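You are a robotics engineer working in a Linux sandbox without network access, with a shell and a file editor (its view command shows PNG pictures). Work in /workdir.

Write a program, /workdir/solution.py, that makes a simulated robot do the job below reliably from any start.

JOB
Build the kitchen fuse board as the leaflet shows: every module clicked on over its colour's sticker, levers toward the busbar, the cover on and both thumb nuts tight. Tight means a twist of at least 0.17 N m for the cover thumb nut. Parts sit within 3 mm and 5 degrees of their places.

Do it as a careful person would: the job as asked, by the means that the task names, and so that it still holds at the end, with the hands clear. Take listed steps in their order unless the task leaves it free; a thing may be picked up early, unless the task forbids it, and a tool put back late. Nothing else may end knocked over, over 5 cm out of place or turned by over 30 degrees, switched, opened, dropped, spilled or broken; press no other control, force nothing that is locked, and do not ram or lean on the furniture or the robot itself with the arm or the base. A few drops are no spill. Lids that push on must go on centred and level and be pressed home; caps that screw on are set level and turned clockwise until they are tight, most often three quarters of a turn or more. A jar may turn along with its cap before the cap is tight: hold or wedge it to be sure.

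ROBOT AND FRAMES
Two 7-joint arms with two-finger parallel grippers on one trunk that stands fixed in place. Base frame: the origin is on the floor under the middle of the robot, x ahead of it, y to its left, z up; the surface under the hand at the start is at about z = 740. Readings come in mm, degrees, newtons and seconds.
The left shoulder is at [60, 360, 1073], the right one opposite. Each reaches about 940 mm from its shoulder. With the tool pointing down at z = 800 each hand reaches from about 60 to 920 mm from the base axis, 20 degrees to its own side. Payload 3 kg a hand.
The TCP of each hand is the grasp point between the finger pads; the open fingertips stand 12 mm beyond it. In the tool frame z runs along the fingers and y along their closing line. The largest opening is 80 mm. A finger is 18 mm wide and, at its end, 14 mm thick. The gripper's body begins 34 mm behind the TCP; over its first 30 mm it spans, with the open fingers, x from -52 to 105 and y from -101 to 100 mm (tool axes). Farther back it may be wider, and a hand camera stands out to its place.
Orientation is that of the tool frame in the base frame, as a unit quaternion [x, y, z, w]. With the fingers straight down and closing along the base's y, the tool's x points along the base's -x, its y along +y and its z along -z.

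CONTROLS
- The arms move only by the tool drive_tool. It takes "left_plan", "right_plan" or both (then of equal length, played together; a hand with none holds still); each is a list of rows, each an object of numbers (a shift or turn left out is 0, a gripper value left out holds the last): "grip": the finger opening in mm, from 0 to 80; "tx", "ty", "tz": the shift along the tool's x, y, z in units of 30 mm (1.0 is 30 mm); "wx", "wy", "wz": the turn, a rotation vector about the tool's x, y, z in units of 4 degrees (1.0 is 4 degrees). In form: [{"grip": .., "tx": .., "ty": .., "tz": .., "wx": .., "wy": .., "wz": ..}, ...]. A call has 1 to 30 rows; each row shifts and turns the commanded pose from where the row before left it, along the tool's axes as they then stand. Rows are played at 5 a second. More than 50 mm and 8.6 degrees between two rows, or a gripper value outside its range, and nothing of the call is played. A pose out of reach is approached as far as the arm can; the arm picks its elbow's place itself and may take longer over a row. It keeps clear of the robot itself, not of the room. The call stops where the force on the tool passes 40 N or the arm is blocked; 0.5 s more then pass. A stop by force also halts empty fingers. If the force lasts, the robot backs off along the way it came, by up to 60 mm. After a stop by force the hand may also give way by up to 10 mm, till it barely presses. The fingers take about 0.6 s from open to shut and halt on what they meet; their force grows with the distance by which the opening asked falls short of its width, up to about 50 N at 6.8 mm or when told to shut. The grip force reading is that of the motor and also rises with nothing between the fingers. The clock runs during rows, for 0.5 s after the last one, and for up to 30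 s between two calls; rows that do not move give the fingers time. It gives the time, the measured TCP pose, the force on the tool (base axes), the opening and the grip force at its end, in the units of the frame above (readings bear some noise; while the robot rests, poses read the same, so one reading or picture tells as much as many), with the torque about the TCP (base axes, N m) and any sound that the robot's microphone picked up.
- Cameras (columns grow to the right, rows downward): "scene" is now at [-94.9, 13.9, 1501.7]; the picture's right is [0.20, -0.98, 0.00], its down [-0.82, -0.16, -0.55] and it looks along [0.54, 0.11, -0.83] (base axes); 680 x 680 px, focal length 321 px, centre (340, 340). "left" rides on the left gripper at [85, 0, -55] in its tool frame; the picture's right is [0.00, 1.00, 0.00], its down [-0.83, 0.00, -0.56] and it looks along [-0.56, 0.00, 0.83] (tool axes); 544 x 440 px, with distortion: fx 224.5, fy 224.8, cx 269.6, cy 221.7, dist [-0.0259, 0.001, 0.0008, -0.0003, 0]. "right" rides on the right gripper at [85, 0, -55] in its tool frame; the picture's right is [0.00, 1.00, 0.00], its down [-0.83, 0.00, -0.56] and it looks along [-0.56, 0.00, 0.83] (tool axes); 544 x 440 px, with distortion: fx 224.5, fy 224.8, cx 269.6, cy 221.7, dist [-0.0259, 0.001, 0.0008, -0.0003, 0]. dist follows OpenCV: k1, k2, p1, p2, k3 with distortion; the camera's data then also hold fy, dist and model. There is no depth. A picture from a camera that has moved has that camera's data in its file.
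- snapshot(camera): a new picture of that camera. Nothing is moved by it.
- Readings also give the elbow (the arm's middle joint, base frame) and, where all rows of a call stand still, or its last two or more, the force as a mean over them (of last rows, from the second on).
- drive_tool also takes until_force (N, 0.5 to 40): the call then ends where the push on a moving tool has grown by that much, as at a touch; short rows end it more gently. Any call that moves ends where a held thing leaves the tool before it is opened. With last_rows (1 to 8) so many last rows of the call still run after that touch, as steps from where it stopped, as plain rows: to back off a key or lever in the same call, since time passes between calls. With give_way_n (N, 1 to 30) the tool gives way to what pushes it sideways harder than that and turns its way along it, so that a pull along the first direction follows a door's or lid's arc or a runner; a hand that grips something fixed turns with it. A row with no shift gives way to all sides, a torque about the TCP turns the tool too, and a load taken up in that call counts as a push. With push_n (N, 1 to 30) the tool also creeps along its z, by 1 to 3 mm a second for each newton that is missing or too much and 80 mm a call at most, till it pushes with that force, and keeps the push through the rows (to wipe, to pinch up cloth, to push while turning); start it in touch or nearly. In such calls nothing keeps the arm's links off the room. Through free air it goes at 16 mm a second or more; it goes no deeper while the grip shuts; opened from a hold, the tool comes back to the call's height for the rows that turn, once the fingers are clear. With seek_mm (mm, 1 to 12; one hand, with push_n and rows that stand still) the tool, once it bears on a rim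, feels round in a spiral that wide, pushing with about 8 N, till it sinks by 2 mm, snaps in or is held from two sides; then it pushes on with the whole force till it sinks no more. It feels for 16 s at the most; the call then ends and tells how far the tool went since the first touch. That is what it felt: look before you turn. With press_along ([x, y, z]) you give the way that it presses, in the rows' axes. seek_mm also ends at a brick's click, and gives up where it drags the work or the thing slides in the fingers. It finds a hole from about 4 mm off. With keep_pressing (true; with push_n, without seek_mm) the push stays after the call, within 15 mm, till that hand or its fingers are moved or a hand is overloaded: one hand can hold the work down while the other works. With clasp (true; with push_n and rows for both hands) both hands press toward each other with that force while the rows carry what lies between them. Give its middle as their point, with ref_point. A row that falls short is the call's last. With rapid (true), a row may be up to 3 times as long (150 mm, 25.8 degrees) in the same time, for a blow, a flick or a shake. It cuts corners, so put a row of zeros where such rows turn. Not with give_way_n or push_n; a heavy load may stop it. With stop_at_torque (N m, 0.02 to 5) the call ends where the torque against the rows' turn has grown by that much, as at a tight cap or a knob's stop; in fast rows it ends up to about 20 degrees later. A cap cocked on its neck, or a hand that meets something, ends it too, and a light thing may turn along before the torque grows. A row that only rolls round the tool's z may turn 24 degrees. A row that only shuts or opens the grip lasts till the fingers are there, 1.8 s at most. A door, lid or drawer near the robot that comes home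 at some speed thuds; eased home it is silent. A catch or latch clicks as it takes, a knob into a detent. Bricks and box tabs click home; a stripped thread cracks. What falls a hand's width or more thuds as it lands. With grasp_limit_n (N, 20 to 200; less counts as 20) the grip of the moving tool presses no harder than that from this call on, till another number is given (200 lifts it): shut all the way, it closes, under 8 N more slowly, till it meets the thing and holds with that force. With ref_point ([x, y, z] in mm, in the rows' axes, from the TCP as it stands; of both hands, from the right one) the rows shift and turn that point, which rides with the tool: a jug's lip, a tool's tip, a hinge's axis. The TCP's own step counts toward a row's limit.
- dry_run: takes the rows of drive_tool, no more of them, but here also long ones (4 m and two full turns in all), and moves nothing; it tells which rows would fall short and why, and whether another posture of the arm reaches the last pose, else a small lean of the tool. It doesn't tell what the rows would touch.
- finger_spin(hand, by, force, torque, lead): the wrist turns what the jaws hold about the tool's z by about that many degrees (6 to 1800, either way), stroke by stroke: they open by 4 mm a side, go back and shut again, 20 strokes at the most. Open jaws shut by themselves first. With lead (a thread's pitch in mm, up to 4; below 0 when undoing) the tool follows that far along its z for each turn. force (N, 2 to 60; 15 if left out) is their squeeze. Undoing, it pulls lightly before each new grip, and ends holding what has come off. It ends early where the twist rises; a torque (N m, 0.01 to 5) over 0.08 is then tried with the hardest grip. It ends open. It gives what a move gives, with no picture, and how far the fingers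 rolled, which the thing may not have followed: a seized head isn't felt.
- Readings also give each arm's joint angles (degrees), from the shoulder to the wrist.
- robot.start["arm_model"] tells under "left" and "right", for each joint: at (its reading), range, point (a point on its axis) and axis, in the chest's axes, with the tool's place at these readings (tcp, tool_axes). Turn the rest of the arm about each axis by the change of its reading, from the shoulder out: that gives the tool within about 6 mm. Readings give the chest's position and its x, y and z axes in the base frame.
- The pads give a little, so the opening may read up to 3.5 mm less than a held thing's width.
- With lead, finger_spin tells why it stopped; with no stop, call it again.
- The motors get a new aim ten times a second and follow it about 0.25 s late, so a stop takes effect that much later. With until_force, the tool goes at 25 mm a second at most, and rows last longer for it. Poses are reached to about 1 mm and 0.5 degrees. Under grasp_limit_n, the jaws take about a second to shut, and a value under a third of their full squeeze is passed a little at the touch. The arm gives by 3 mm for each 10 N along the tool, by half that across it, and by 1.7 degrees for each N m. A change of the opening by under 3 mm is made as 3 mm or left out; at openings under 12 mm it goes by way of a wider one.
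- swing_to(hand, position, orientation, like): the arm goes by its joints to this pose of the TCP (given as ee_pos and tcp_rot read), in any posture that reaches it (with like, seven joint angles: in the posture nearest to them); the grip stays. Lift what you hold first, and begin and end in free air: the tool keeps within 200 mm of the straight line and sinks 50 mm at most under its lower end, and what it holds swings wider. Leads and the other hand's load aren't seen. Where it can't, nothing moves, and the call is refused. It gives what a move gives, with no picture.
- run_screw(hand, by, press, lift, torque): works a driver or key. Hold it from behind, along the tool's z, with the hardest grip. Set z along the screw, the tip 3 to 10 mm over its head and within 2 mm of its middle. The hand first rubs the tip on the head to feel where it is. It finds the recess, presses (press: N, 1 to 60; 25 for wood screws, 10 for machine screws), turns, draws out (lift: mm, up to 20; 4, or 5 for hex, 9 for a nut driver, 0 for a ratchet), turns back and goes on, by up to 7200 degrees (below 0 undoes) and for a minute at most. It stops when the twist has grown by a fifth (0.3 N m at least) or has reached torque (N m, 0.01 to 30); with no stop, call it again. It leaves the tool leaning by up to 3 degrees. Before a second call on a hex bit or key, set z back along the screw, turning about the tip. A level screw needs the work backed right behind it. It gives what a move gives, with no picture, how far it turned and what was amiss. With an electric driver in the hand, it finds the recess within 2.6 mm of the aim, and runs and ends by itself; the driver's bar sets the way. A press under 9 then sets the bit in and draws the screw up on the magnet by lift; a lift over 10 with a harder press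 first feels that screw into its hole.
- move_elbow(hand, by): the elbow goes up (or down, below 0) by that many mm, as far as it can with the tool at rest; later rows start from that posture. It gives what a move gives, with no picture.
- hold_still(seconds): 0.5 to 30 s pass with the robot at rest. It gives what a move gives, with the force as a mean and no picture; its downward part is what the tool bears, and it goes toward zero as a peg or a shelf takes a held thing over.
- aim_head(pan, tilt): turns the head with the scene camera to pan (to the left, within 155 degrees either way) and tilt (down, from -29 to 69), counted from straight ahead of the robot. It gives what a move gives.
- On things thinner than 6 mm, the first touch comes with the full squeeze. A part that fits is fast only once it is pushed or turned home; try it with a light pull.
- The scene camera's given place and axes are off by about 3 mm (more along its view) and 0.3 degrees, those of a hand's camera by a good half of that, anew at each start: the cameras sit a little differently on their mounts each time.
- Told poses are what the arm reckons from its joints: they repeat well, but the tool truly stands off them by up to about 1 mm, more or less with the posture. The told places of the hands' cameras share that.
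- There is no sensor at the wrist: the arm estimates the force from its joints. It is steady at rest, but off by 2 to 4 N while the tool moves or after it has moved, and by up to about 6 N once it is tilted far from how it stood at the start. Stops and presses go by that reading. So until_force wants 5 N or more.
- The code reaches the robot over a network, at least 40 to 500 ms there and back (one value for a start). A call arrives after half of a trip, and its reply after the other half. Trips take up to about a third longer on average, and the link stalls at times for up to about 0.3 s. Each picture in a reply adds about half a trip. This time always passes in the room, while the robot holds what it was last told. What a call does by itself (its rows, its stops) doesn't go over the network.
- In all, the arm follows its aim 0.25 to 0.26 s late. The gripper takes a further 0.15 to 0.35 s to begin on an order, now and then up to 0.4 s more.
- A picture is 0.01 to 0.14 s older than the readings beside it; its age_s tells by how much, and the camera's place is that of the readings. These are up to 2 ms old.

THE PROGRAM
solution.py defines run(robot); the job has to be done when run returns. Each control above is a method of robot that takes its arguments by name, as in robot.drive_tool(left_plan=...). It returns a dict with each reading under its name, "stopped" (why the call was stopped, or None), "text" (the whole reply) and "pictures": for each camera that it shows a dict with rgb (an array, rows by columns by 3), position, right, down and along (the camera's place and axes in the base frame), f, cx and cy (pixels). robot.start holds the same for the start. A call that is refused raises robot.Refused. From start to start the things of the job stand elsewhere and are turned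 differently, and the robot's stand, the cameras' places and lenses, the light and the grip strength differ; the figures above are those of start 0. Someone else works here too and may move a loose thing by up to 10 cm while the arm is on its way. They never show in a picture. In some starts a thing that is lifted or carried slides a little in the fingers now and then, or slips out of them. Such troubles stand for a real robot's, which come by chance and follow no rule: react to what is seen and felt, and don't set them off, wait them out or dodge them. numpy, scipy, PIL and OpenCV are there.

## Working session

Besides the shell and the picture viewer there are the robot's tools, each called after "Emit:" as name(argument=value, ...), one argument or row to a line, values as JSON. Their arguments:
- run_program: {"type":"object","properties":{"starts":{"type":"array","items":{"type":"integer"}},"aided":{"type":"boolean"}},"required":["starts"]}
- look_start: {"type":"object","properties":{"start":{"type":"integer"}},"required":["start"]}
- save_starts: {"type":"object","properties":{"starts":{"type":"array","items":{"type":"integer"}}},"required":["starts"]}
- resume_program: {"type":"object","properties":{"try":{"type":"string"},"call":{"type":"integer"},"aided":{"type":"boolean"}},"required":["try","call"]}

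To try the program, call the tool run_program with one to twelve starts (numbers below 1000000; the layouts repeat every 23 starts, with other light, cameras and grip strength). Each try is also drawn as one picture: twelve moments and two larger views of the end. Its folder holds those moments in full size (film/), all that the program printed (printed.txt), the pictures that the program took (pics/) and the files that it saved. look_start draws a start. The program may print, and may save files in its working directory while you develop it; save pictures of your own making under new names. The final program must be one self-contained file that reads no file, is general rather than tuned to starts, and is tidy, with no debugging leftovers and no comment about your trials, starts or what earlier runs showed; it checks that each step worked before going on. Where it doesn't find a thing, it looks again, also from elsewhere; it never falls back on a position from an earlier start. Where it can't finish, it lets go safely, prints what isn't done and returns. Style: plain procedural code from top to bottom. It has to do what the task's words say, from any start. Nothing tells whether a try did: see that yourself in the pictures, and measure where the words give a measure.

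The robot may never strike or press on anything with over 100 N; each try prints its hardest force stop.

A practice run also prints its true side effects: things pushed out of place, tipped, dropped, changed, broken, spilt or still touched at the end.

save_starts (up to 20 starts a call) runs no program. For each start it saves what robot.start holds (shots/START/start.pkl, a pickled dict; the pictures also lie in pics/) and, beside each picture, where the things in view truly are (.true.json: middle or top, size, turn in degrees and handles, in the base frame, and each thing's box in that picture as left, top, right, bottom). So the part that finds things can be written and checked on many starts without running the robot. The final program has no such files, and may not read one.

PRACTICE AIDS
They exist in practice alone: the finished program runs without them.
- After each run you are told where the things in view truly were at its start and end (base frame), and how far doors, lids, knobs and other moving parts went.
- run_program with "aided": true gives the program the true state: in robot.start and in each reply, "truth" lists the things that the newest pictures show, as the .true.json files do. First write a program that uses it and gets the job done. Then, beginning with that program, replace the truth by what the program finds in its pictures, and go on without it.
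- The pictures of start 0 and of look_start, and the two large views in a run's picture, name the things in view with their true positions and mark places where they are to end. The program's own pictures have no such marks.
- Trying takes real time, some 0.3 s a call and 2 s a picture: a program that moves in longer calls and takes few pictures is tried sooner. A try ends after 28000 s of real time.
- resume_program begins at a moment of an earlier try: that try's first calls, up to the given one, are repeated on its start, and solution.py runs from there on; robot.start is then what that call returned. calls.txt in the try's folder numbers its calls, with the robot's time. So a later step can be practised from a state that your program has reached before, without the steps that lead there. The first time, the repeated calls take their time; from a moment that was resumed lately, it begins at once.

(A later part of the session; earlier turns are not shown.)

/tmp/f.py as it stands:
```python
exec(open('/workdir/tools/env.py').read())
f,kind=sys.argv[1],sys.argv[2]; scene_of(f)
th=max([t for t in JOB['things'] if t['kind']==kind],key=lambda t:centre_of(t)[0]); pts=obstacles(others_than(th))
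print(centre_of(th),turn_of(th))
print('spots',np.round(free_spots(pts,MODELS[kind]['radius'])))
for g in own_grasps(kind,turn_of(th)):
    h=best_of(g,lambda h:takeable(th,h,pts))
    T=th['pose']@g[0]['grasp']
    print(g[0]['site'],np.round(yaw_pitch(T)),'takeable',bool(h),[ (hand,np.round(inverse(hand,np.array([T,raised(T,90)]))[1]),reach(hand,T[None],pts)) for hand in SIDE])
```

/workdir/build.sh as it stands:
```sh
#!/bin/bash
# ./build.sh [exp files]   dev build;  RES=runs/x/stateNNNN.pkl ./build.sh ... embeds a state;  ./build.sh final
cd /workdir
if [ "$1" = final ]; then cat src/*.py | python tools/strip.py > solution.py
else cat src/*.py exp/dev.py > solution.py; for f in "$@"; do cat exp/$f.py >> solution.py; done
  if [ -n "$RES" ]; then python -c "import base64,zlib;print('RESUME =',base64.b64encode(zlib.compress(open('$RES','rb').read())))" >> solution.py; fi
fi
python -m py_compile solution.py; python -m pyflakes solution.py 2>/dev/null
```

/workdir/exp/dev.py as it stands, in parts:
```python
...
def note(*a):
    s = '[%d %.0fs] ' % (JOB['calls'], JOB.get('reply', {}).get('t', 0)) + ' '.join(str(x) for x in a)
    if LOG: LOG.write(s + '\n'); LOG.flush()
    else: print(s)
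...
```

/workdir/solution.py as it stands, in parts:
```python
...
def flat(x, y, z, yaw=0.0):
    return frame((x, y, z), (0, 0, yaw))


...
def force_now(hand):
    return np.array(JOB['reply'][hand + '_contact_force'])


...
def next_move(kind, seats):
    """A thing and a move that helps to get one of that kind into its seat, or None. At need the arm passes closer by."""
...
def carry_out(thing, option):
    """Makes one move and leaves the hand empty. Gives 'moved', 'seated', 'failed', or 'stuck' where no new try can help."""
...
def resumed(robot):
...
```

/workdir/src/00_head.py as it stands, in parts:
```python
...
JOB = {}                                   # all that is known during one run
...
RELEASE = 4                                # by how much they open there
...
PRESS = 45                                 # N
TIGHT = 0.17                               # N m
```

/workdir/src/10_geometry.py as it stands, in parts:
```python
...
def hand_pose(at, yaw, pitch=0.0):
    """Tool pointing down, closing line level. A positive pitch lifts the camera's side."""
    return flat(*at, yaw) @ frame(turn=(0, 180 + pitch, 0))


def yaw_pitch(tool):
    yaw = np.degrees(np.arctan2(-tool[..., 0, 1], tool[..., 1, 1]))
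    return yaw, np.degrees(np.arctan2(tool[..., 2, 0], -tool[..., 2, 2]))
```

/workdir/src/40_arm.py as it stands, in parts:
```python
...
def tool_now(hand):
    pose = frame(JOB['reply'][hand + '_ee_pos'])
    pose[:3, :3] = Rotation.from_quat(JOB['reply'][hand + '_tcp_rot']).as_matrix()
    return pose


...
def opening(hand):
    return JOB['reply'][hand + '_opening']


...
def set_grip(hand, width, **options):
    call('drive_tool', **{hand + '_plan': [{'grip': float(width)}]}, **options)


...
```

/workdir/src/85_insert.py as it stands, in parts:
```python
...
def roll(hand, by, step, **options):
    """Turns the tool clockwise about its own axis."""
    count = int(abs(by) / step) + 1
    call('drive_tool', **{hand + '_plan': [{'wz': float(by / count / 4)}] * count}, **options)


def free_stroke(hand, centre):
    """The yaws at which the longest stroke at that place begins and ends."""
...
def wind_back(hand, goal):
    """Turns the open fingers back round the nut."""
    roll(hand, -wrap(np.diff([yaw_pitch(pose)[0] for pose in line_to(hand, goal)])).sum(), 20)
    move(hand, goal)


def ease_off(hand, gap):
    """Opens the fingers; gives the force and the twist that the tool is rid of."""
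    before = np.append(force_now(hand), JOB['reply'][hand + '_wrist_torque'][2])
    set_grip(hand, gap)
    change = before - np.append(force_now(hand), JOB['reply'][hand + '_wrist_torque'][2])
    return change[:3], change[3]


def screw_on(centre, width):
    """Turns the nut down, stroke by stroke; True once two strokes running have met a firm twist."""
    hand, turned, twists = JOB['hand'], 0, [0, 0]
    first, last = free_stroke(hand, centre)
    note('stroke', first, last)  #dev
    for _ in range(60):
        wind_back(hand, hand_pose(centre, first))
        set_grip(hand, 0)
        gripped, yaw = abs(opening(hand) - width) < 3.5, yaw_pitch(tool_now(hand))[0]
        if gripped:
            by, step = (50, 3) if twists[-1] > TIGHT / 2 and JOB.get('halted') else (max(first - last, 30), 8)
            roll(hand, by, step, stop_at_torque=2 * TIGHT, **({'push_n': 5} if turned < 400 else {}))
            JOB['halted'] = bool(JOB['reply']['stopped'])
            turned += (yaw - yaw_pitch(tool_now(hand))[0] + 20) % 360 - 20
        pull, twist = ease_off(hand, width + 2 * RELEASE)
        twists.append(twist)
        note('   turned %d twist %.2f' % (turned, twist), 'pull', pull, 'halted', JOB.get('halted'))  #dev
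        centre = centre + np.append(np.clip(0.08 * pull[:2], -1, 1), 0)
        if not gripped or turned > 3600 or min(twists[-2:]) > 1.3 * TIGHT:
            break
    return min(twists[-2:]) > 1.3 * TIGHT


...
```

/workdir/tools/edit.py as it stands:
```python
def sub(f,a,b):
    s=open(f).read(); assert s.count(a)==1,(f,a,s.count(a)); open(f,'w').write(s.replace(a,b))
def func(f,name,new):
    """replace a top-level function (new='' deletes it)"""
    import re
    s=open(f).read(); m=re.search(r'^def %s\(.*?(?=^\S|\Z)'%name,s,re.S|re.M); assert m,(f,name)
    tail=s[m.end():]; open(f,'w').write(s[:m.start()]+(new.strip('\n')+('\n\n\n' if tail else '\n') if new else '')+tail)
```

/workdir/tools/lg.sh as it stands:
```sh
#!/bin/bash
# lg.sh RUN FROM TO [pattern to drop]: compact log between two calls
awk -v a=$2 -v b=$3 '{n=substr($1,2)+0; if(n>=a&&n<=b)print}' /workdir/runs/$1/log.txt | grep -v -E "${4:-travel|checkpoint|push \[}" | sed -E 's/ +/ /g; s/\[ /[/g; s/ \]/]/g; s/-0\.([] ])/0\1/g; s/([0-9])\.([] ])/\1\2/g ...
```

```bash
cd /workdir && W=200 tools/lg.sh 028_start57 911 1320 'travel|checkpoint|push \[|fit seen' | awk 'NR<=60 || NR%8==0'; awk '$1>=1000 && $1<=1050' runs/028_start57/trace.txt | sed -E 's/ +/ /g; s/\[ /[/g; s/ \]/]/g' | cut -c1-150
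```

```text
[911] === cover [572.1 -141.7 753.6] left site 2 [112.3 0 26.5] y-83 p0 > y30 p0 slack 14 worth 25 to [400 -17.5]
[925] gripped 25.0 of 25.400000000000006 off [0.4 -0.2 0.6]
[929] fit load cover shift [0.3 0.2 0.8] turn [0.1 0.1 -0.1] sharp 0.49 n 199 [0.49, 0.5, 0.38, 0.31]
[933] set down at -0.9 over table 13.4 58.8
[935] === cover [399.8 -17.9 754.1] left site 0 [0 51.5 26.5] y120 p0 > y-82 p0 slack 14 worth 18 SEAT
[948] gripped 56.6 of 57.0 off [-0.1 0.3 0.5]
[952] fit load cover shift [-0.5 0.1 -0.1] turn [0.1 -0.2 0] sharp 0.49 n 247 [0.49, 0.49, 0.43, 0.45]
[952] fit case case shift [-0.3 1.2 -0.8] turn [0.1 -0.3 -0.1] sharp 0.60 n 408 
[958] fit load cover shift [0 0.1 -0.4] turn [-0.3 -0.1 0] sharp 0.58 n 213 [0.58, 0.58, 0.53, 0.54]
[958] fit case case shift [-0.2 -0.1 -0.9] turn [-0.1 0 -0.1] sharp 0.53 n 275 
[964] ## hung off [0.8 -0.4 29.1] turn [0.2 -0.3 -0.2] F [-2.5 2.2 -2.8] op 56.3
[970] fit case case shift [0 0.2 -0.8] turn [0 0 0.1] sharp 0.70 n 775 
[970] fit cover cover shift [0.8 0.3 0.8] turn [0.1 -0.2 0] sharp 0.75 n 280 [0.75, 0.74, 0.13, 0.29, 0.27, 0.3]
[970] cover lies [0.3 -0.9 0.8] [-0.2 -0.1 0]
[976] ## bears off [-0.5 -1.6 1.2] turn [0 -0.2 -0.2] F [-1.5 1.1 0.6] op 69.4
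[978] fit case case shift [0.1 0.2 -0.7] turn [0.1 0 0] sharp 0.69 n 785 
[978] fit after cover shift [0.8 0.1 0.7] turn [0 -0.1 0] sharp 0.74 n 236 
[978] seated [0 -0.9 0.7] [-0.1 0 0]
[978] === nut [297.6 309.6 750.1] right site 0 [0 0 14.5] y0 p0 > y68 p0 slack 14 worth 17 SEAT
[993] gripped 24.6 of 24.0 off [-0.5 0.3 -0.3]
[997] fit load nut shift [-0.5 0.1 0.7] turn [0 0 0] sharp 0.74 n 53 [0.74, 0.75, 0.73, 0.73]
[997] fit case case shift [-0.8 1.1 -0.1] turn [0.1 0.3 -0.1] sharp 0.57 n 846 
[1004] fit load nut shift [-0.4 0 0.3] turn [0.1 0 0] sharp 0.78 n 53 [0.78, 0.78, 0.77, 0.76]
[1004] fit case case shift [0.6 0 -0.9] turn [-0.1 0 0] sharp 0.58 n 598 
[1007] ## lowered off [0.1 -0.5 13.1] turn [-0.1 0.4 -0.2] F [-0.7 2 -0.1] op 24.6
[1008] ! {'push_n': 9, 'seek_mm': 3} ['the right tool went since the first touch: [-1.1, -1.0, -6.2]', 'it sank and bears again, or is held from two sides']
[1008] ## entered off [-0.8 0.7 6.8] turn [0 0.2 -0.3] F [0.8 3 -0.4] op 24.3
[1009] stroke 202.37616033766125 -37.62383966233875
[1013] ! {'push_n': 5} ['the rows must be a list of 1 to 30 entries']
[1014] turned 0 twist 0.00 pull [-0.4 1.8 0] halted True
[1018] ! {'push_n': 5} ['the rows must be a list of 1 to 30 entries']
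[1019] turned 0 twist -0.01 pull [-0.2 1.5 0] halted True
[1023] ! {'push_n': 5} ['the rows must be a list of 1 to 30 entries']
[1024] turned 0 twist 0.02 pull [-0.4 1.7 0] halted True
[1028] ! {'push_n': 5} ['the rows must be a list of 1 to 30 entries']
[1029] turned 0 twist -0.01 pull [0.7 -1.3 0.4] halted True
[1033] ! {'push_n': 5} ['the rows must be a list of 1 to 30 entries']
[1034] turned 0 twist 0.00 pull [0.2 -1.5 0] halted True
[1038] ! {'push_n': 5} ['the rows must be a list of 1 to 30 entries']
[1039] turned 0 twist 0.13 pull [0.6 -3.9 1] halted True
[1044] turned 50 twist 0.07 pull [-0.8 -3.1 4.6] halted False
[1048] ! {'push_n': 5} ['the rows must be a list of 1 to 30 entries']
[1049] turned 50 twist 0.01 pull [0.7 0.4 0.1] halted True
[1053] ! {'push_n': 5} ['the rows must be a list of 1 to 30 entries']
[1054] turned 50 twist -0.01 pull [-0.1 0 0] halted True
[1058] ! {'push_n': 5} ['the rows must be a list of 1 to 30 entries']
[1059] turned 50 twist 0.01 pull [-0.4 1.5 0.1] halted True
[1063] ! {'push_n': 5} ['the rows must be a list of 1 to 30 entries']
[1064] turned 50 twist 0.02 pull [-0.3 0.1 0] halted True
[1068] ! {'push_n': 5} ['the rows must be a list of 1 to 30 entries']
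[1069] turned 50 twist 0.00 pull [1 0.3 2.5] halted True
[1073] ! {'push_n': 5} ['the rows must be a list of 1 to 30 entries']
[1074] turned 50 twist 0.00 pull [0.3 -0.5 0.2] halted True
[1078] ! {'push_n': 5} ['the rows must be a list of 1 to 30 entries']
[1079] turned 50 twist 0.01 pull [-0.1 0.1 0] halted True
[1083] ! {'push_n': 5} ['the rows must be a list of 1 to 30 entries']
[1084] turned 50 twist 0.00 pull [0.3 -0.6 0] halted True
[1088] ! {'push_n': 5} ['the rows must be a list of 1 to 30 entries']
[1089] turned 50 twist -0.10 pull [0 0.5 0.5] halted True
[1093] ! {'push_n': 5} ['the rows must be a list of 1 to 30 entries']
[1103] ! {'push_n': 5} ['the rows must be a list of 1 to 30 entries']
[1123] ! {'push_n': 5} ['the rows must be a list of 1 to 30 entries']
[1144] turned 99 twist 0.01 pull [0 -0.2 0] halted True
[1164] turned 99 twist -0.01 pull [0.2 -0.6 0] halted True
[1184] turned 99 twist -0.18 pull [1.9 0.6 0.2] halted True
[1204] turned 99 twist -0.09 pull [0.8 -2.5 0.3] halted True
[1228] ! {'push_n': 5} ['the rows must be a list of 1 to 30 entries']
[1248] ! {'push_n': 5} ['the rows must be a list of 1 to 30 entries']
[1269] turned 199 twist 0.03 pull [-1.1 -0.1 5.5] halted False
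[1289] turned 199 twist -0.01 pull [0.2 -0.7 0.1] halted True
[1309] turned 199 twist -0.01 pull [0.1 0 0] halted True
1000 drive r [-104.4 56. 101.7] [67.8 -0.3] F [0.8 -0.9 -0.7] T [9. 5. 2.] op 24.6 
1001 drive r [-104.5 55. 95.5] [67.8 -0.3] F [-0.8 -0.9 0.6] T [11. -3. -6.] op 24.6 
1002 drive r [-103.9 56.2 90.3] [68. 0.3] F [-1.3 0.7 0.4] T [-10. 1. 5.] op 24.6 
1003 drive r [-103.7 54.9 91.9] [68.2 -0.1] F [0.3 0.3 1.6] T [-10. 12. -6.] op 24.6 
1005 drive r [-104.3 57.4 90.7] [68.2 0.1] F [0.8 0.6 -0.6] T [-18. 14. -19.] op 24.6 
1006 drive r [-103.8 55.7 90.9] [67.8 -0.2] F [-0.7 0.1 -1.4] T [9. 13. -1.] op 24.6 
1007 drive r [-103.9 55.4 85.9] [67.8 0.4] F [-0.7 2. -0.1] T [-25. -1. -4.] op 24.6 STOP 
1008 drive r [-104.8 56.6 79.6] [67.7 0.2] F [0.8 3. -0.4] T [-42. 25. -2.] op 24.3 STOP 
1009 drive r [-104.8 56.6 79.5] [67.7 0.2] F [1.1 3.2 -1.1] T [-38. 26. 2.] op 32.3 
1010 drive r [-104.6 56.4 79.7] [-157. 0.1] F [0.3 1.9 -1.6] T [-14. 16. -15.] op 32.3 
1011 drive r [-105.1 56.7 75.9] [-158.1 -0.] F [1.4 0. 0.6] T [-11. 17. -14.] op 32.3 
1012 drive r [-104.7 56.8 75.9] [-158.1 -0.] F [2.7 0. 0.6] T [-17. 6. -23.] op 24.6 
1013 drive r [-104.7 56.8 75.9] [-158.1 -0.] F [2.7 0. 0.6] T [-17. 6. -23.] op 24.6 STOP 
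1014 drive r [-104.8 56.8 75.8] [-158.1 -0.] F [0.9 -0.1 0.6] T [-19. 9. -23.] op 31.7 
1015 drive r [-104.6 56.8 75.9] [-157.6 -0.2] F [0.1 0.2 0.4] T [-17. 5. -4.] op 31.7 
1016 drive r [-105. 57.4 76.4] [-157.5 0.2] F [1.6 1. -0.2] T [-9. 29. -5.] op 31.7 
1017 drive r [-105. 57.2 76.4] [-157.5 0.2] F [3.5 0.7 0.] T [-4. 33. -7.] op 24.6 
1018 drive r [-105. 57.2 76.4] [-157.5 0.2] F [3.5 0.7 0.] T [-4. 33. -7.] op 24.6 STOP 
1019 drive r [-104.8 57.2 76.4] [-157.5 0.2] F [2. 0.7 0.] T [-4. 33. -6.] op 31.4 
1020 drive r [-104.8 57.2 76.4] [-157.5 0.2] F [2. 0.7 0.] T [-4. 33. -8.] op 31.4 
1021 drive r [-105.1 56.2 76.2] [-158.1 -0.2] F [1.8 1.3 -0.4] T [-15. 28. -17.] op 31.4 
1022 drive r [-104.6 56.3 76.3] [-158. -0.2] F [2.3 1.1 -0.1] T [-19. 11. -12.] op 24.6 
1023 drive r [-104.6 56.3 76.3] [-158. -0.2] F [2.3 1.1 -0.1] T [-19. 11. -12.] op 24.6 STOP 
1024 drive r [-104.7 56.3 76.3] [-158. -0.2] F [0.5 0.9 -0.1] T [-21. 15. -14.] op 31.7 
1025 drive r [-104.6 56.3 76.3] [-157.5 -0.2] F [0.2 1. 0.2] T [-19. 20. -5.] op 31.7 
1026 drive r [-104.7 56.3 76.2] [-157.5 -0.2] F [0.1 0.9 0.1] T [-17. 20. -4.] op 31.7 
1027 drive r [-104.9 57.1 76.5] [-157.5 0.2] F [-1.2 -0.8 -0.6] T [-6. 20. -13.] op 24.6 
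1028 drive r [-104.9 57.1 76.5] [-157.5 0.2] F [-1.2 -0.8 -0.6] T [-6. 20. -13.] op 24.6 STOP 
1029 drive r [-104.8 57.1 76.5] [-157.5 0.2] F [0.2 -0.3 -1.] T [-6. 18. -12.] op 32.6 
1030 drive r [-104.8 57.1 76.5] [-157.5 0.2] F [0.2 -0.3 -1.] T [-5. 18. -12.] op 32.6 
1031 drive r [-104.4 56.8 76.3] [-158.1 -0.2] F [0.5 0. -1.5] T [-13. 22. -4.] op 32.6 
1032 drive r [-104.7 56.8 76.3] [-158.1 -0.2] F [-0.5 1.4 -1.6] T [-24. 18. -6.] op 24.6 
1033 drive r [-104.7 56.8 76.3] [-158.1 -0.2] F [-0.5 1.4 -1.6] T [-24. 18. -6.] op 24.6 STOP 
1034 drive r [-104.7 56.8 76.3] [-158.1 -0.2] F [1. 1.4 -1.6] T [-21. 20. -6.] op 32.6 
1035 drive r [-104.7 56.8 76.4] [-157.6 -0.] F [0.8 0.4 -1.] T [-7. 16. 4.] op 32.6 
1036 drive r [-103.6 56.7 76.4] [-157.6 -0.] F [1.1 1.2 -0.4] T [-14. 26. 5.] op 32.6 
1037 drive r [-104.7 56.4 76.5] [-157.6 0.2] F [-2.4 1.6 -0.3] T [-13. 19. 3.] op 24.3 
1038 drive r [-104.7 56.4 76.5] [-157.6 0.2] F [-2.4 1.6 -0.3] T [-13. 19. 3.] op 24.3 STOP 
1039 drive r [-104.7 56.4 76.5] [-157.5 -0.2] F [1.5 1.6 -1.3] T [-22. 18. -10.] op 32.3 
1040 drive r [-104.7 56.4 76.5] [-157.5 -0.2] F [1.5 1.6 -1.4] T [-22. 18. -11.] op 32.3 
1041 drive r [-105.3 56.9 75.6] [-157.6 -0.] F [-0.3 1. -1.8] T [-18. 5. 5.] op 32.3 
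1042 drive r [-104.9 56.5 75.8] [-157.5 -0.1] F [-1.8 0.8 -1.2] T [-18. 13. 6.] op 24.3 
1043 drive r [-104.6 56.2 75.2] [152.5 -0.2] F [-1.8 1.9 4.] T [2. 25. -4.] op 24.3 
1044 drive r [-104.6 56.2 75.2] [152.5 -0.1] F [1.2 0.6 -0.6] T [-10. 27. -11.] op 32.3 
1045 drive r [-105. 56.4 72.7] [-157.4 -0.] F [-0.2 1.4 -0.3] T [-20. 6. -3.] op 32.3 
1046 drive r [-104.7 57. 76.1] [-157.9 -0.2] F [-0.5 1.3 -2.2] T [-31. 10. 4.] op 32.3 
1047 drive r [-104.8 56.8 76.2] [-157.9 0.2] F [0.2 -0.1 -0.5] T [-4. 9. -5.] op 25.0 
1048 drive r [-104.8 56.8 76.2] [-157.9 0.2] F [0.2 -0.1 -0.5] T [-4. 9. -5.] op 25.0 STOP 
1049 drive r [-104.8 56.8 76.1] [-157.9 0.2] F [-0.1 0.6 -0.6] T [-2. 9. -6.] op 32.0 
1050 drive r [-104.8 56.8 76.2] [-157.9 0.2] F [-0.1 0.7 -0.6] T [-2. 8. -5.] op 32.0 
```

```bash
cd /workdir && cat > /tmp/ed2.py <<'EOF'
exec(open('tools/edit.py').read())
I='src/85_insert.py'
sub(I,"count = int(abs(by) / step) + 1","count = min(30, int(abs(by) / step) + 1)")
func(I,'screw_on','''def screw_on(centre, width):
    """Turns the nut down, stroke by stroke; True once two strokes running have been halted by a firm twist."""
    hand, turned, halted, firm = JOB['hand'], 0, False, 0
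    first, last = free_stroke(hand, centre)
    note('stroke', first, last)  #dev
    for _ in range(60):
        wind_back(hand, hand_pose(centre, first))
        set_grip(hand, 0)
        gripped, yaw = abs(opening(hand) - width) < 3.5, yaw_pitch(tool_now(hand))[0]
        if gripped:
            by, step = (50, 3) if halted else (max(first - last, 30), 8)
            roll(hand, by, step, stop_at_torque=2 * TIGHT, **({'push_n': 5} if turned < 400 else {}))
            halted = 'torque' in str(JOB['reply']['stopped'])
            turned += (yaw - yaw_pitch(tool_now(hand))[0] + 20) % 360 - 20
        pull, twist = ease_off(hand, width + 2 * RELEASE)
        note('   turned %d twist %.2f' % (turned, twist), 'pull', pull, 'halted', halted)  #dev
        centre = centre + np.append(np.clip(0.08 * pull[:2], -1, 1), 0)
        firm = firm + 1 if gripped and halted and twist > 1.3 * TIGHT else 0
        if firm == 2 or not gripped or turned > 3600:
            break
    return firm == 2
''')
EOF
python /tmp/ed2.py && RES=runs/026_start57/state0911.pkl ./build.sh; cat /tmp/tplan.txt
```

```text
23 total 134 moves 31 clearing for []
30  neutral bar   51.2s CLEAR orange module r s0 [ 0  0 64] y-172 p0>y0 p0 g14 w25 @287,117 | CLEAR red module l s0 [ 0  0 64] y180 p0>y0 p0 g14 w24 @790,190 | l s0 [-10   0  11] y-110 p8>y-60 p8 g14 w24 @426,106 | CLEAR blue module r s0 [ 0  0 64] y150 p0>y0 p0 g14 w26 @485,-102 | l s0 [-10   0  11] y-60 p8>y90 p8 g14 w24 @410,198 | l s0 [-10   0  21] y-90 p-35>y-30 p55 g14 w18 @410,215 | r s0 [ 0  0 24] y150 p7>y-21 p7 g14 w19
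30 total 210 moves 35 clearing for ['grommet']
33 total 93 moves 31 clearing for []
37 total 166 moves 28 clearing for ['grommet']
24 total 117 moves 29 clearing for []
25 total 81 moves 29 clearing for []
26 total 101 moves 31 clearing for []
27 total 97 moves 26 clearing for []
28 total 69 moves 29 clearing for ['neutral bar']
29 total 86 moves 30 clearing for []
31 total 94 moves 30 clearing for []
```

Emit:
resume_program(
  try="026_start57",
  call=911,
)

```text
start 57: the program ran to its end; ended at 1566 s after 398 calls; force stops 0; side effects: none; picture: runs/029_start57/film.png
truly, at the start (base frame, mm): fuse board case middle [591.0, 124.0, 776.0], turned 98.0 degrees; cable entry grommet middle [258.0, -182.0, 751.0], turned -4.0 degrees; cable entry grommet middle [241.0, 80.0, 751.0], turned 86.0 degrees; cable entry grommet middle [296.0, 199.0, 751.0], turned 67.0 degrees; yellow busbar middle [388.0, 46.0, 753.0], turned 78.0 degrees; fuse board cover middle [572.0, -143.0, 754.0], turned -173.0 degrees; red isolator middle [354.0, -123.0, 777.0], turned 176.0 degrees; yellow safety trip middle [271.0, -100.0, 758.0], turned 96.0 degrees; black hob breaker middle [775.0, -152.0, 777.0], turned -148.0 degrees; purple oven breaker middle [911.0, -66.0, 777.0], turned -174.0 degrees; blue worktop breaker middle [403.0, -163.0, 777.0], turned -176.0 degrees; orange washer breaker middle [733.0, 139.0, 777.0], turned -159.0 degrees; pink fridge breaker middle [801.0, -26.0, 777.0], turned -176.0 degrees; green lighting breaker middle [733.0, 8.0, 777.0], turned -179.0 degrees; blanking module middle [787.0, 96.0, 773.0], turned -175.0 degrees; rail end stop middle [858.0, -16.0, 759.0], turned 157.0 degrees
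truly, at the end (base frame, mm): fuse board case middle [592.0, 122.0, 776.0], turned 99.0 degrees; cable entry grommet middle [506.0, 162.0, 758.0], turned 99.0 degrees; cable entry grommet middle [514.0, 110.0, 758.0], turned 99.0 degrees; cable entry grommet middle [522.0, 59.0, 758.0], turned 99.0 degrees; fuse board cover middle [592.0, 122.0, 784.0], turned 99.0 degrees; red isolator middle [605.0, 42.0, 783.0], turned 99.0 degrees; yellow safety trip middle [599.0, 78.0, 783.0], turned 99.0 degrees; black hob breaker middle [595.0, 104.0, 783.0], turned 99.0 degrees; purple oven breaker middle [592.0, 122.0, 783.0], turned 99.0 degrees; blue worktop breaker middle [590.0, 140.0, 783.0], turned 99.0 degrees; orange washer breaker middle [587.0, 158.0, 783.0], turned 99.0 degrees; pink fridge breaker middle [584.0, 175.0, 783.0], turned 98.0 degrees; green lighting breaker middle [581.0, 193.0, 783.0], turned 99.0 degrees; blanking module middle [579.0, 211.0, 779.0], turned -81.0 degrees; cover thumb nut middle [553.0, 11.0, 806.0], turned 5.0 degrees; cover thumb nut middle [309.0, 125.0, 748.0], turned -44.0 degrees
1305 nut stuck
Not done: nut, nut
```

```bash
cd /workdir && W=160 tools/lg.sh 029_start57 1004 1320 'travel|checkpoint|push \[|fit seen' | head -60; awk '$1>=1050 && $1<=1085' runs/029_start57/trace.txt | sed -E 's/ +/ /g; s/\[ /[/g; s/ \]/]/g' | cut -c1-150
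```

```text
[1004] ## entered off [-0.4 0.1 7] turn [0 0.2 -0.3] F [2.2 1.8 0] op 24.3
[1005] stroke 202.37992872568395 -37.62007127431605
[1010] turned 239 twist 0.01 pull [-3.5 -1.7 6.1] halted False
[1015] turned 479 twist 0.00 pull [0.7 -1.7 6] halted False
[1020] turned 719 twist -0.08 pull [2.3 1.3 -4.9] halted False
[1024] ! ['the torque grew by the amount asked']
[1025] turned 944 twist -0.04 pull [-0.2 -0.7 0] halted True
[1030] turned 994 twist -0.01 pull [-0.1 0.2 -0.1] halted False
[1035] turned 1234 twist -0.17 pull [4.3 -2.8 -0.3] halted False
[1040] turned 1475 twist -0.09 pull [-4.2 -3.1 1.4] halted False
[1045] turned 1715 twist 0.06 pull [5.9 2.4 1.3] halted False
[1050] turned 1955 twist -0.11 pull [1.3 -2.6 0.8] halted False
[1054] ! ['the torque grew by the amount asked']
[1055] turned 2186 twist -0.23 pull [0.1 1 0.2] halted True
[1059] ! ['the torque grew by the amount asked']
[1060] turned 2208 twist -0.19 pull [-1.3 -1.3 1.3] halted True
[1064] ! ['the torque grew by the amount asked']
[1065] turned 2209 twist -0.30 pull [0.1 1.2 -0.3] halted True
[1069] ! ['the torque grew by the amount asked']
[1070] turned 2236 twist -0.03 pull [-0.6 -0.2 0.4] halted True
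[1074] ! ['the torque grew by the amount asked']
[1075] turned 2236 twist -0.24 pull [0.2 1 0.1] halted True
[1079] ! ['the torque grew by the amount asked']
[1080] turned 2237 twist -0.27 pull [-0.5 0.3 -0.2] halted True
[1084] ! ['the torque grew by the amount asked']
[1085] turned 2238 twist -0.09 pull [0.4 0.3 0] halted True
[1089] ! ['the torque grew by the amount asked']
[1090] turned 2239 twist -0.10 pull [0.7 -0.8 -0.1] halted True
[1094] ! ['the torque grew by the amount asked']
[1095] turned 2239 twist -0.23 pull [0.3 0.1 0.1] halted True
[1099] ! ['the torque grew by the amount asked']
[1100] turned 2240 twist -0.24 pull [0.3 -0.3 0] halted True
[1104] ! ['the torque grew by the amount asked']
[1105] turned 2241 twist -0.04 pull [0.3 0.8 0.4] halted True
[1109] ! ['the torque grew by the amount asked']
[1110] turned 2241 twist 0.02 pull [0 -0.1 0.4] halted True
[1114] ! ['the torque grew by the amount asked']
[1115] turned 2242 twist -0.23 pull [0.2 0.2 -0.1] halted True
[1119] ! ['the torque grew by the amount asked']
[1120] turned 2274 twist -0.07 pull [1.6 2.2 -0.1] halted True
[1124] ! ['the torque grew by the amount asked']
[1125] turned 2275 twist -0.01 pull [0.7 1.7 -0.4] halted True
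[1129] ! ['the torque grew by the amount asked']
[1130] turned 2275 twist -0.09 pull [-0.1 -1.3 0.5] halted True
[1134] ! ['the torque grew by the amount asked']
[1135] turned 2275 twist -0.06 pull [-1 -1.7 1.1] halted True
[1139] ! ['the torque grew by the amount asked']
[1140] turned 2275 twist -0.12 pull [-0.4 -1 0.4] halted True
[1144] ! ['the torque grew by the amount asked']
[1145] turned 2276 twist 0.01 pull [0.1 1.2 0.1] halted True
[1149] ! ['the torque grew by the amount asked']
[1150] turned 2276 twist 0.02 pull [-0.3 -0.9 0.5] halted True
[1154] ! ['the torque grew by the amount asked']
[1155] turned 2277 twist 0.11 pull [1 2.3 -0.1] halted True
[1159] ! ['the torque grew by the amount asked']
[1160] turned 2278 twist 0.02 pull [0.1 0.9 0.2] halted True
[1164] ! ['the torque grew by the amount asked']
[1165] turned 2279 twist -0.26 pull [-0.8 -0.9 0.8] halted True
[1169] ! ['the torque grew by the amount asked']
[1170] turned 2280 twist -0.17 pull [-0.5 -0.4 0.5] halted True
1050 drive r [-104.1 55.7 76.6] [-38.2 0.1] F [0.7 2.7 0.1] T [-32. 32. -2.] op 32.0 
1051 drive r [-104.4 55.9 76.1] [-157.3 0.] F [-1. 1. 0.5] T [-19. 5. -7.] op 32.0 
1052 drive r [-104.9 55.4 76.9] [-158.2 -0.1] F [0.8 1.4 0.4] T [-21. 17. -4.] op 32.0 
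1053 drive r [-105. 55.4 76.9] [-158.2 -0.1] F [0.7 1.5 0.5] T [-21. 19. -3.] op 24.0 
1054 drive r [-105.3 55.6 76.] [-29. 0.3] F [1.3 1.6 -0.6] T [-1. 10. -38.] op 24.0 STOP 
1055 drive r [-105.3 55.6 76.] [-28.4 0.3] F [0.4 1.9 -0.8] T [-14. 15. -15.] op 32.0 
1056 drive r [-104.7 55.9 75.9] [-157.2 -0.1] F [0.7 -0.3 -0.3] T [-8. 19. -21.] op 32.0 
1057 drive r [-105.2 55.6 76.9] [-158. -0.] F [1.3 0.2 -0.1] T [-10. 20. -5.] op 32.0 
1058 drive r [-105.3 55.7 76.8] [-158. 0.1] F [2.3 0.4 -0.1] T [-25. 43. -24.] op 25.0 
1059 drive r [-105.3 55.1 76.8] [179.7 -0.3] F [0.5 2.6 0.2] T [-26. 1. -20.] op 24.0 STOP 
1060 drive r [-105.4 55.2 76.7] [179.7 -0.3] F [1.6 1.1 -1.1] T [-20. 25. -1.] op 32.0 
1061 drive r [-105.2 55.5 76.2] [-157.2 -0.2] F [0.1 1. 0.5] T [-23. -1. -15.] op 32.0 
1062 drive r [-104.9 55.2 77.6] [-158. -0.2] F [0.7 0.3 0.6] T [-2. 8. -2.] op 32.0 
1063 drive r [-104.9 55.2 77.3] [-158. -0.2] F [0.6 0.8 1.2] T [-21. -2. -16.] op 25.0 
1064 drive r [-104.9 55.2 77.3] [-159.2 -0.2] F [1.8 1.7 -1.7] T [-12. 41. -37.] op 25.0 STOP 
1065 drive r [-105. 55.2 77.3] [-158.6 -0.2] F [0.6 1.9 -1.4] T [-9. 31. -7.] op 32.0 
1066 drive r [-104.8 55.3 77.3] [-157.6 -0.2] F [0.6 2.1 -0.9] T [-14. 28. -12.] op 32.0 
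1067 drive r [-105. 55.4 76.] [-157.7 -0.2] F [0.5 1.6 -1.3] T [-9. 27. -13.] op 32.0 
1068 drive r [-105. 55.5 75.9] [-157.7 0.2] F [0.6 2.2 -1.2] T [-26. 48. -10.] op 25.0 
1069 drive r [-105. 55.9 75.6] [176.1 0.] F [0.7 3. 0.] T [-45. -9. 3.] op 24.0 STOP 
1070 drive r [-105. 55.9 75.6] [176.7 0.] F [0.9 2.4 -0.4] T [-29. 21. 6.] op 32.0 
1071 drive r [-104.7 56. 75.2] [-157.5 0.2] F [1. 2.6 0.] T [-35. 17. -8.] op 32.0 
1072 drive r [-105.4 56.2 77.1] [-157.9 0.2] F [0.7 2.1 -0.3] T [-30. 23. -5.] op 32.0 
1073 drive r [-105.2 56.1 77.2] [-157.9 -0.3] F [1.3 1.8 -0.2] T [-36. 28. -18.] op 24.6 
1074 drive r [-105.2 56.1 77.2] [-158.4 -0.3] F [1. 1.2 -1.4] T [-35. 31. -36.] op 25.0 STOP 
1075 drive r [-105.2 56.1 77.2] [-158.3 -0.3] F [0. 1.5 -1.5] T [-30. 11. -12.] op 31.7 
1076 drive r [-105.2 56.1 77.2] [-157.9 -0.3] F [0.4 1.2 -2.4] T [-31. 18. -11.] op 31.7 
1077 drive r [-105.1 56.1 76.1] [-157.3 -0.3] F [0.1 -0.4 -2.6] T [-3. 21. -14.] op 31.7 
1078 drive r [-105.2 56.3 76.1] [-157.3 0.1] F [1. 0.2 -1.3] T [-14. 1. -5.] op 25.0 
1079 drive r [-105.1 55.8 76.1] [-158.2 0.1] F [2.2 1.5 -1.4] T [-11. 27. -43.] op 25.0 STOP 
1080 drive r [-105.1 55.8 76.1] [-157.7 0.1] F [1.9 1. -1.2] T [-7. 16. -16.] op 31.7 
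1081 drive r [-105.1 55.8 76.1] [-157.7 0.1] F [1.8 1. -1.1] T [-7. 15. -19.] op 31.7 
1082 drive r [-105.1 55.8 76.1] [-157.7 0.1] F [1.8 1.1 -1.1] T [-7. 15. -18.] op 31.7 
1083 drive r [-105.1 55.8 76.1] [-157.7 0.1] F [2.7 0.7 -1.1] T [-17. 23. -12.] op 25.0 
1084 drive r [-105. 55.7 76.1] [-158.7 -0.] F [1.8 0.3 -0.7] T [2. 13. -11.] op 25.0 STOP 
1085 drive r [-105. 55.8 76.1] [-158.2 -0.] F [1.5 0.7 -0.7] T [-1. 45. -2.] op 31.7 
```

```bash
cd /workdir && cat > exp/e16.py <<'EOF'

def nut_yaw():
    r = JOB['robot'].snapshot(camera=JOB['hand']); JOB['calls'] += 1
    c = tool_now(JOB['hand'])[:3, 3]
    return [(round(t['yaw'], 1), round(t['centre'][2], 1)) for t in r.get('truth', []) if 'nut' in t['name'] and np.linalg.norm(np.array(t['centre']) - c) < 30]
def screw_on(centre, width):
    hand, turned, halted = JOB['hand'], 0, False
    first, last = free_stroke(hand, centre)
    limits = [.34, .34, .45, .45, .55, .55, .55, .7, .7] if len(JOB['to do']) == 2 else [.55, .55, .55, .55, .34, .34]
    for _ in range(30):
        wind_back(hand, hand_pose(centre, first))
        set_grip(hand, 0); yaw = yaw_pitch(tool_now(hand))[0]; o = opening(hand)
        by, step, lim = (60, 2, limits.pop(0)) if halted and turned > 1900 else (max(first - last, 30), 8, .45)
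        roll(hand, by, step, stop_at_torque=lim, **({'push_n': 5} if turned < 400 else {}))
        halted = 'torque' in str(JOB['reply']['stopped']); o2 = opening(hand)
        d = (yaw - yaw_pitch(tool_now(hand))[0] + 20) % 360 - 20; turned += d
        pull, twist = ease_off(hand, width + 2 * RELEASE)
        print('turned %d (%.1f) lim %.2f twist %.2f' % (turned, d, lim, twist), 'H' * halted, o, o2, nut_yaw() if turned > 1600 else '', JOB['sounds'])
        centre = centre + np.append(np.clip(0.08 * pull[:2], -1, 1), 0)
        if not limits: break
    return True
EOF
RES=runs/026_start57/state0911.pkl ./build.sh e16
```

```text
(no output)
```

Emit:
resume_program(
  try="026_start57",
  call=911,
  aided=true,
)

```text
start 57: the program ran to its end; ended at 1608 s after 361 calls; force stops 0; side effects: none; picture: runs/030_start57/film.png
truly, at the start (base frame, mm): fuse board case middle [591.0, 124.0, 776.0], turned 98.0 degrees; cable entry grommet middle [258.0, -182.0, 751.0], turned -4.0 degrees; cable entry grommet middle [241.0, 80.0, 751.0], turned 86.0 degrees; cable entry grommet middle [296.0, 199.0, 751.0], turned 67.0 degrees; yellow busbar middle [388.0, 46.0, 753.0], turned 78.0 degrees; fuse board cover middle [572.0, -143.0, 754.0], turned -173.0 degrees; red isolator middle [354.0, -123.0, 777.0], turned 176.0 degrees; yellow safety trip middle [271.0, -100.0, 758.0], turned 96.0 degrees; black hob breaker middle [775.0, -152.0, 777.0], turned -148.0 degrees; purple oven breaker middle [911.0, -66.0, 777.0], turned -174.0 degrees; blue worktop breaker middle [403.0, -163.0, 777.0], turned -176.0 degrees; orange washer breaker middle [733.0, 139.0, 777.0], turned -159.0 degrees; pink fridge breaker middle [801.0, -26.0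, 777.0], turned -176.0 degrees; green lighting breaker middle [733.0, 8.0, 777.0], turned -179.0 degrees; blanking module middle [787.0, 96.0, 773.0], turned -175.0 degrees; rail end stop middle [858.0, -16.0, 759.0], turned 157.0 degrees
truly, at the end (base frame, mm): fuse board case middle [590.0, 124.0, 776.0], turned 98.0 degrees; cable entry grommet middle [505.0, 164.0, 758.0], turned 98.0 degrees; cable entry grommet middle [513.0, 113.0, 758.0], turned 98.0 degrees; cable entry grommet middle [520.0, 61.0, 758.0], turned 98.0 degrees; fuse board cover middle [590.0, 125.0, 784.0], turned 99.0 degrees; red isolator middle [602.0, 44.0, 783.0], turned 98.0 degrees; yellow safety trip middle [597.0, 80.0, 783.0], turned 98.0 degrees; black hob breaker middle [593.0, 106.0, 783.0], turned 98.0 degrees; purple oven breaker middle [590.0, 124.0, 783.0], turned 98.0 degrees; blue worktop breaker middle [588.0, 142.0, 783.0], turned 99.0 degrees; orange washer breaker middle [585.0, 160.0, 783.0], turned 99.0 degrees; pink fridge breaker middle [583.0, 178.0, 783.0], turned 98.0 degrees; green lighting breaker middle [580.0, 196.0, 783.0], turned 98.0 degrees; blanking module middle [577.0, 213.0, 779.0], turned -82.0 degrees; cover thumb nut middle [550.0, 13.0, 806.0], turned 5.0 degrees; cover thumb nut middle [631.0, 235.0, 806.0], turned 6.0 degrees
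turned 240 (240.3) lim 0.45 twist -0.01  24.6 24.6  
turned 480 (240.1) lim 0.45 twist -0.02  25.0 25.0  
turned 720 (240.2) lim 0.45 twist -0.18  24.3 24.3  
turned 960 (240.1) lim 0.45 twist -0.03  25.0 25.0  
turned 1200 (240.0) lim 0.45 twist 0.25  25.0 25.0  
turned 1440 (240.2) lim 0.45 twist 0.09  24.3 24.3  
turned 1680 (240.1) lim 0.45 twist -0.02  24.6 24.6 [(169.0, 808.0)] 
turned 1920 (239.9) lim 0.45 twist 0.09  25.0 25.0 [(-70.0, 807.0)] 
turned 2160 (240.0) lim 0.45 twist 0.02  24.0 24.0 [(51.0, 806.0)] 
turned 2193 (33.0) lim 0.45 twist -0.08 H 24.6 24.6 [(18.0, 806.0)] 
turned 2194 (0.9) lim 0.34 twist -0.01 H 25.0 25.0 [(18.0, 806.0)] 
turned 2195 (1.3) lim 0.34 twist -0.28 H 25.0 25.0 [(18.0, 806.0)] 
turned 2201 (5.2) lim 0.45 twist -0.04 H 25.0 25.0 [(18.0, 806.0)] 
turned 2226 (25.4) lim 0.45 twist 0.03 H 25.0 24.0 [(16.0, 806.0)] 
turned 2286 (59.6) lim 0.55 twist 0.17  25.0 25.0 [(5.0, 806.0)] 
turned 2287 (1.1) lim 0.45 twist 0.03 H 24.0 24.0 [(5.0, 806.0)] 
turned 2289 (2.1) lim 0.55 twist -0.09 H 24.0 24.0 [(5.0, 806.0)] 
turned 2291 (1.8) lim 0.55 twist -0.01 H 24.0 24.0 [(5.0, 806.0)] 
turned 2294 (3.7) lim 0.70 twist 0.13 H 24.0 24.3 [(4.0, 806.0)] 
turned 2297 (2.8) lim 0.70 twist -0.12 H 24.0 24.0 [(4.0, 806.0)] 
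turned 240 (240.2) lim 0.45 twist -0.07  25.0 24.6  
turned 480 (239.9) lim 0.45 twist 0.09  25.0 25.0  
turned 720 (240.0) lim 0.45 twist 0.03  24.3 24.3  
turned 959 (239.9) lim 0.45 twist 0.02  25.0 25.0  
turned 1200 (240.0) lim 0.45 twist 0.02  25.0 25.0  
turned 1440 (240.2) lim 0.45 twist 0.02  24.3 24.3  
turned 1680 (240.3) lim 0.45 twist -0.07  25.0 24.6 [] 
turned 1920 (240.2) lim 0.45 twist -0.06  25.0 25.0 [] 
turned 2160 (240.0) lim 0.45 twist -0.05  24.0 25.0 [] 
turned 2163 (2.3) lim 0.45 twist -0.09 H 24.0 24.0 [] 
turned 2168 (5.1) lim 0.55 twist 0.08 H 24.0 24.0 [] 
turned 2173 (4.8) lim 0.55 twist 0.09 H 24.0 24.0 [] 
turned 2176 (3.6) lim 0.55 twist -0.07 H 24.0 24.0 [] 
turned 2180 (4.1) lim 0.55 twist -0.15 H 24.0 24.0 [] 
turned 2183 (2.9) lim 0.34 twist -0.19 H 24.0 24.0 [] 
turned 2185 (2.2) lim 0.34 twist -0.26 H 24.0 24.0 [] 
The fuse board is built and both nuts are tight.
```

```bash
cd /workdir && cat > /tmp/ed3.py <<'EOF'
exec(open('tools/edit.py').read())
I='src/85_insert.py'; H='src/00_head.py'
func(I,'ease_off','')
func(I,'screw_on','''def screw_on(centre, width):
    """Turns the nut down, stroke by stroke, and slowly once it resists; True when four strokes have been halted by its twist."""
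    hand, turned, halted, firm = JOB['hand'], 0, False, 0
    first, last = free_stroke(hand, centre)
    note('stroke', first, last)  #dev
    for _ in range(70):
        wind_back(hand, hand_pose(centre, first))
        set_grip(hand, 0)
        gripped, slow, yaw = abs(opening(hand) - width) < 3.5, halted, yaw_pitch(tool_now(hand))[0]
        if gripped and slow:
            roll(hand, 50, 2, stop_at_torque=TWIST + 0.1)
        elif gripped:
            roll(hand, max(first - last, 30), 8, stop_at_torque=TWIST, **({'push_n': 5} if turned < 400 else {}))
        halted, pull = 'torque' in str(JOB['reply']['stopped']), force_now(hand)
        turned += (yaw - yaw_pitch(tool_now(hand))[0] + 20) % 360 - 20
        firm = firm + halted if halted or slow else 0
        set_grip(hand, width + 2 * RELEASE)
        note('   turned %d' % turned, 'pull', pull - force_now(hand), 'halted', halted, firm)  #dev
        centre = centre + np.append(np.clip(0.08 * (pull - force_now(hand))[:2], -1, 1), 0)
        if firm == 4 or not gripped or turned > 3600:
            break
    return firm == 4
''')
sub(H,"TIGHT = 0.17                               # N m","TWIST = 0.45                               # N m as the arm reckons it, which leaves well over the 0.17 asked for")
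EOF
python /tmp/ed3.py; cat > exp/e17.py <<'EOF'

_hang = hang_cover
def hang_cover(seat):
    return _hang(flat(*OFFSET[:2], 0, OFFSET[2]) @ seat)
def run(robot):
    resumed(robot)
    print(install(*JOB['to do'][0]))
    print(''.join(l[l.index(']') + 1:][:130].strip() + '\n' for l in open('log.txt') if any(k in l for k in ('hung', 'lies', 'bears', 'slid', 'sought', 'seek', 'fit cover'))))
_survey = survey
def survey(doubted=None): raise SystemExit
def install(kind, seats):
    for _ in range(3):
        choice = next_move(kind, seats)
        outcome = carry_out(*choice)
        if outcome != 'moved': return outcome
EOF
RES=runs/026_start57/state0911.pkl ./build.sh e17; echo "OFFSET = (3, 2, 1)" >> solution.py; cat /tmp/tplan.txt | tail -n +12
```

```text
31 total 94 moves 30 clearing for []
32 total 114 moves 27 clearing for []
34  neutral bar   18.4s CLEAR nut r s0 [ 0  0 14] y-30 p0>y90 p0 g14 w19 @297,307 | r s0 [-8  0 11] y-4 p0>y120 p0 g14 w25 @410,18 | r s0 [-15   0  19] y120 p55>y-150 p-35 g14 w14 @342,25 | r s0 [ 0  0 24] y-150 p-7>y-172 p-7 g14 w20
34 total 108 moves 30 clearing for []
35 total 97 moves 25 clearing for []
39 total 150 moves 29 clearing for []
40 total 97 moves 30 clearing for []
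41 total 104 moves 30 clearing for []
42 total 103 moves 28 clearing for []
43 total 90 moves 30 clearing for []
44 total 111 moves 29 clearing for []
45 total 102 moves 30 clearing for []
59 total 114 moves 30 clearing for []
```

Emit:
resume_program(
  try="026_start57",
  call=911,
)

```text
start 57: the program ran to its end; ended at 1135 s after 67 calls; force stops 0; side effects: none; picture: runs/031_start57/film.png
truly, at the start (base frame, mm): fuse board case middle [591.0, 124.0, 776.0], turned 98.0 degrees; cable entry grommet middle [258.0, -182.0, 751.0], turned -4.0 degrees; cable entry grommet middle [241.0, 80.0, 751.0], turned 86.0 degrees; cable entry grommet middle [296.0, 199.0, 751.0], turned 67.0 degrees; yellow busbar middle [388.0, 46.0, 753.0], turned 78.0 degrees; fuse board cover middle [572.0, -143.0, 754.0], turned -173.0 degrees; red isolator middle [354.0, -123.0, 777.0], turned 176.0 degrees; yellow safety trip middle [271.0, -100.0, 758.0], turned 96.0 degrees; black hob breaker middle [775.0, -152.0, 777.0], turned -148.0 degrees; purple oven breaker middle [911.0, -66.0, 777.0], turned -174.0 degrees; blue worktop breaker middle [403.0, -163.0, 777.0], turned -176.0 degrees; orange washer breaker middle [733.0, 139.0, 777.0], turned -159.0 degrees; pink fridge breaker middle [801.0, -26.0, 777.0], turned -176.0 degrees; green lighting breaker middle [733.0, 8.0, 777.0], turned -179.0 degrees; blanking module middle [787.0, 96.0, 773.0], turned -175.0 degrees; rail end stop middle [858.0, -16.0, 759.0], turned 157.0 degrees
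truly, at the end (base frame, mm): fuse board case middle [591.0, 124.0, 776.0], turned 98.0 degrees; cable entry grommet middle [506.0, 164.0, 758.0], turned 98.0 degrees; cable entry grommet middle [513.0, 113.0, 758.0], turned 98.0 degrees; cable entry grommet middle [520.0, 62.0, 758.0], turned 98.0 degrees; fuse board cover middle [591.0, 124.0, 784.0], turned 98.0 degrees; red isolator middle [603.0, 44.0, 783.0], turned 98.0 degrees; yellow safety trip middle [598.0, 80.0, 783.0], turned 98.0 degrees; black hob breaker middle [594.0, 107.0, 783.0], turned 98.0 degrees; purple oven breaker middle [591.0, 124.0, 783.0], turned 98.0 degrees; blue worktop breaker middle [589.0, 142.0, 783.0], turned 98.0 degrees; orange washer breaker middle [586.0, 160.0, 782.0], turned 98.0 degrees; pink fridge breaker middle [584.0, 178.0, 783.0], turned 98.0 degrees; green lighting breaker middle [581.0, 196.0, 783.0], turned 98.0 degrees; blanking module middle [579.0, 213.0, 779.0], turned -82.0 degrees; cover thumb nut middle [290.0, 308.0, 748.0], turned -20.0 degrees; cover thumb nut middle [309.0, 125.0, 748.0], turned -44.0 degrees
seated
## hung off [ 0.2  0.  29.2] turn [-0.1  0.3  0.2] F [-0.5  1.7 -2. ] op 56.6
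fit cover cover shift [ 0.2 -0.6  0.8] turn [ 0.1 -0.1 -0. ] sharp 0.75 n 282 [0.75, 0.74, 0.14, 0.28, 0.23, 0.27]
cover lies [-0.6 -0.2  0.8] [-0.1 -0.1 -0. ]
## bears off [-0.9 -0.7  1.5] turn [-0.  -0.   0.1] F [0.1 1.4 1.7] op 68.5
```

```bash
cd /workdir && sed -i 's/^OFFSET = .*/OFFSET = (-5, -3, -1.5)/' solution.py; awk '$1>=955 && $1<=978' runs/031_start57/trace.txt | sed -E 's/ +/ /g; s/\[ /[/g; s/ \]/]/g' | cut -c1-70 | sed -n '1p;5,12p'
```

```text
955 drive l [-0.4 52.5 88.7] [-81.9 0.1] F [-0.5 0.4 -2.1] T [37. -4. 
960 drive l [0.2 51.8 88.8] [-82.5 0.2] F [-1.2 0.6 -2.9] T [23. -13. 
961 drive l [2.1 53.6 85.2] [-80.9 -0.1] F [0.3 1.6 -1.4] T [14. 6. -2
962 drive l [2.2 53.9 84.2] [-80.9 -0.1] F [0.3 1.5 -1.8] T [23. 10. -
963 drive l [2.1 53. 84.6] [-80.9 -0.1] F [-0.5 1.1 -2.3] T [25. 3. -2
964 drive l [2.2 53.1 84.1] [-81.4 -0.2] F [-1.3 2.2 -2.] T [17. -5. -
965 drive l [2.4 54.3 84.5] [-81.4 -0.2] F [-1.9 2. -3.1] T [18. -15. 
966 drive l [2.3 53.6 84.5] [-80.9 -0.4] F [-0.5 1.7 -2.] T [22. 2. -2
967 drive l [3.4 53.2 84.5] [-80.9 0.1] F [-0.5 0.9 1.5] T [2. 3. -23.
```

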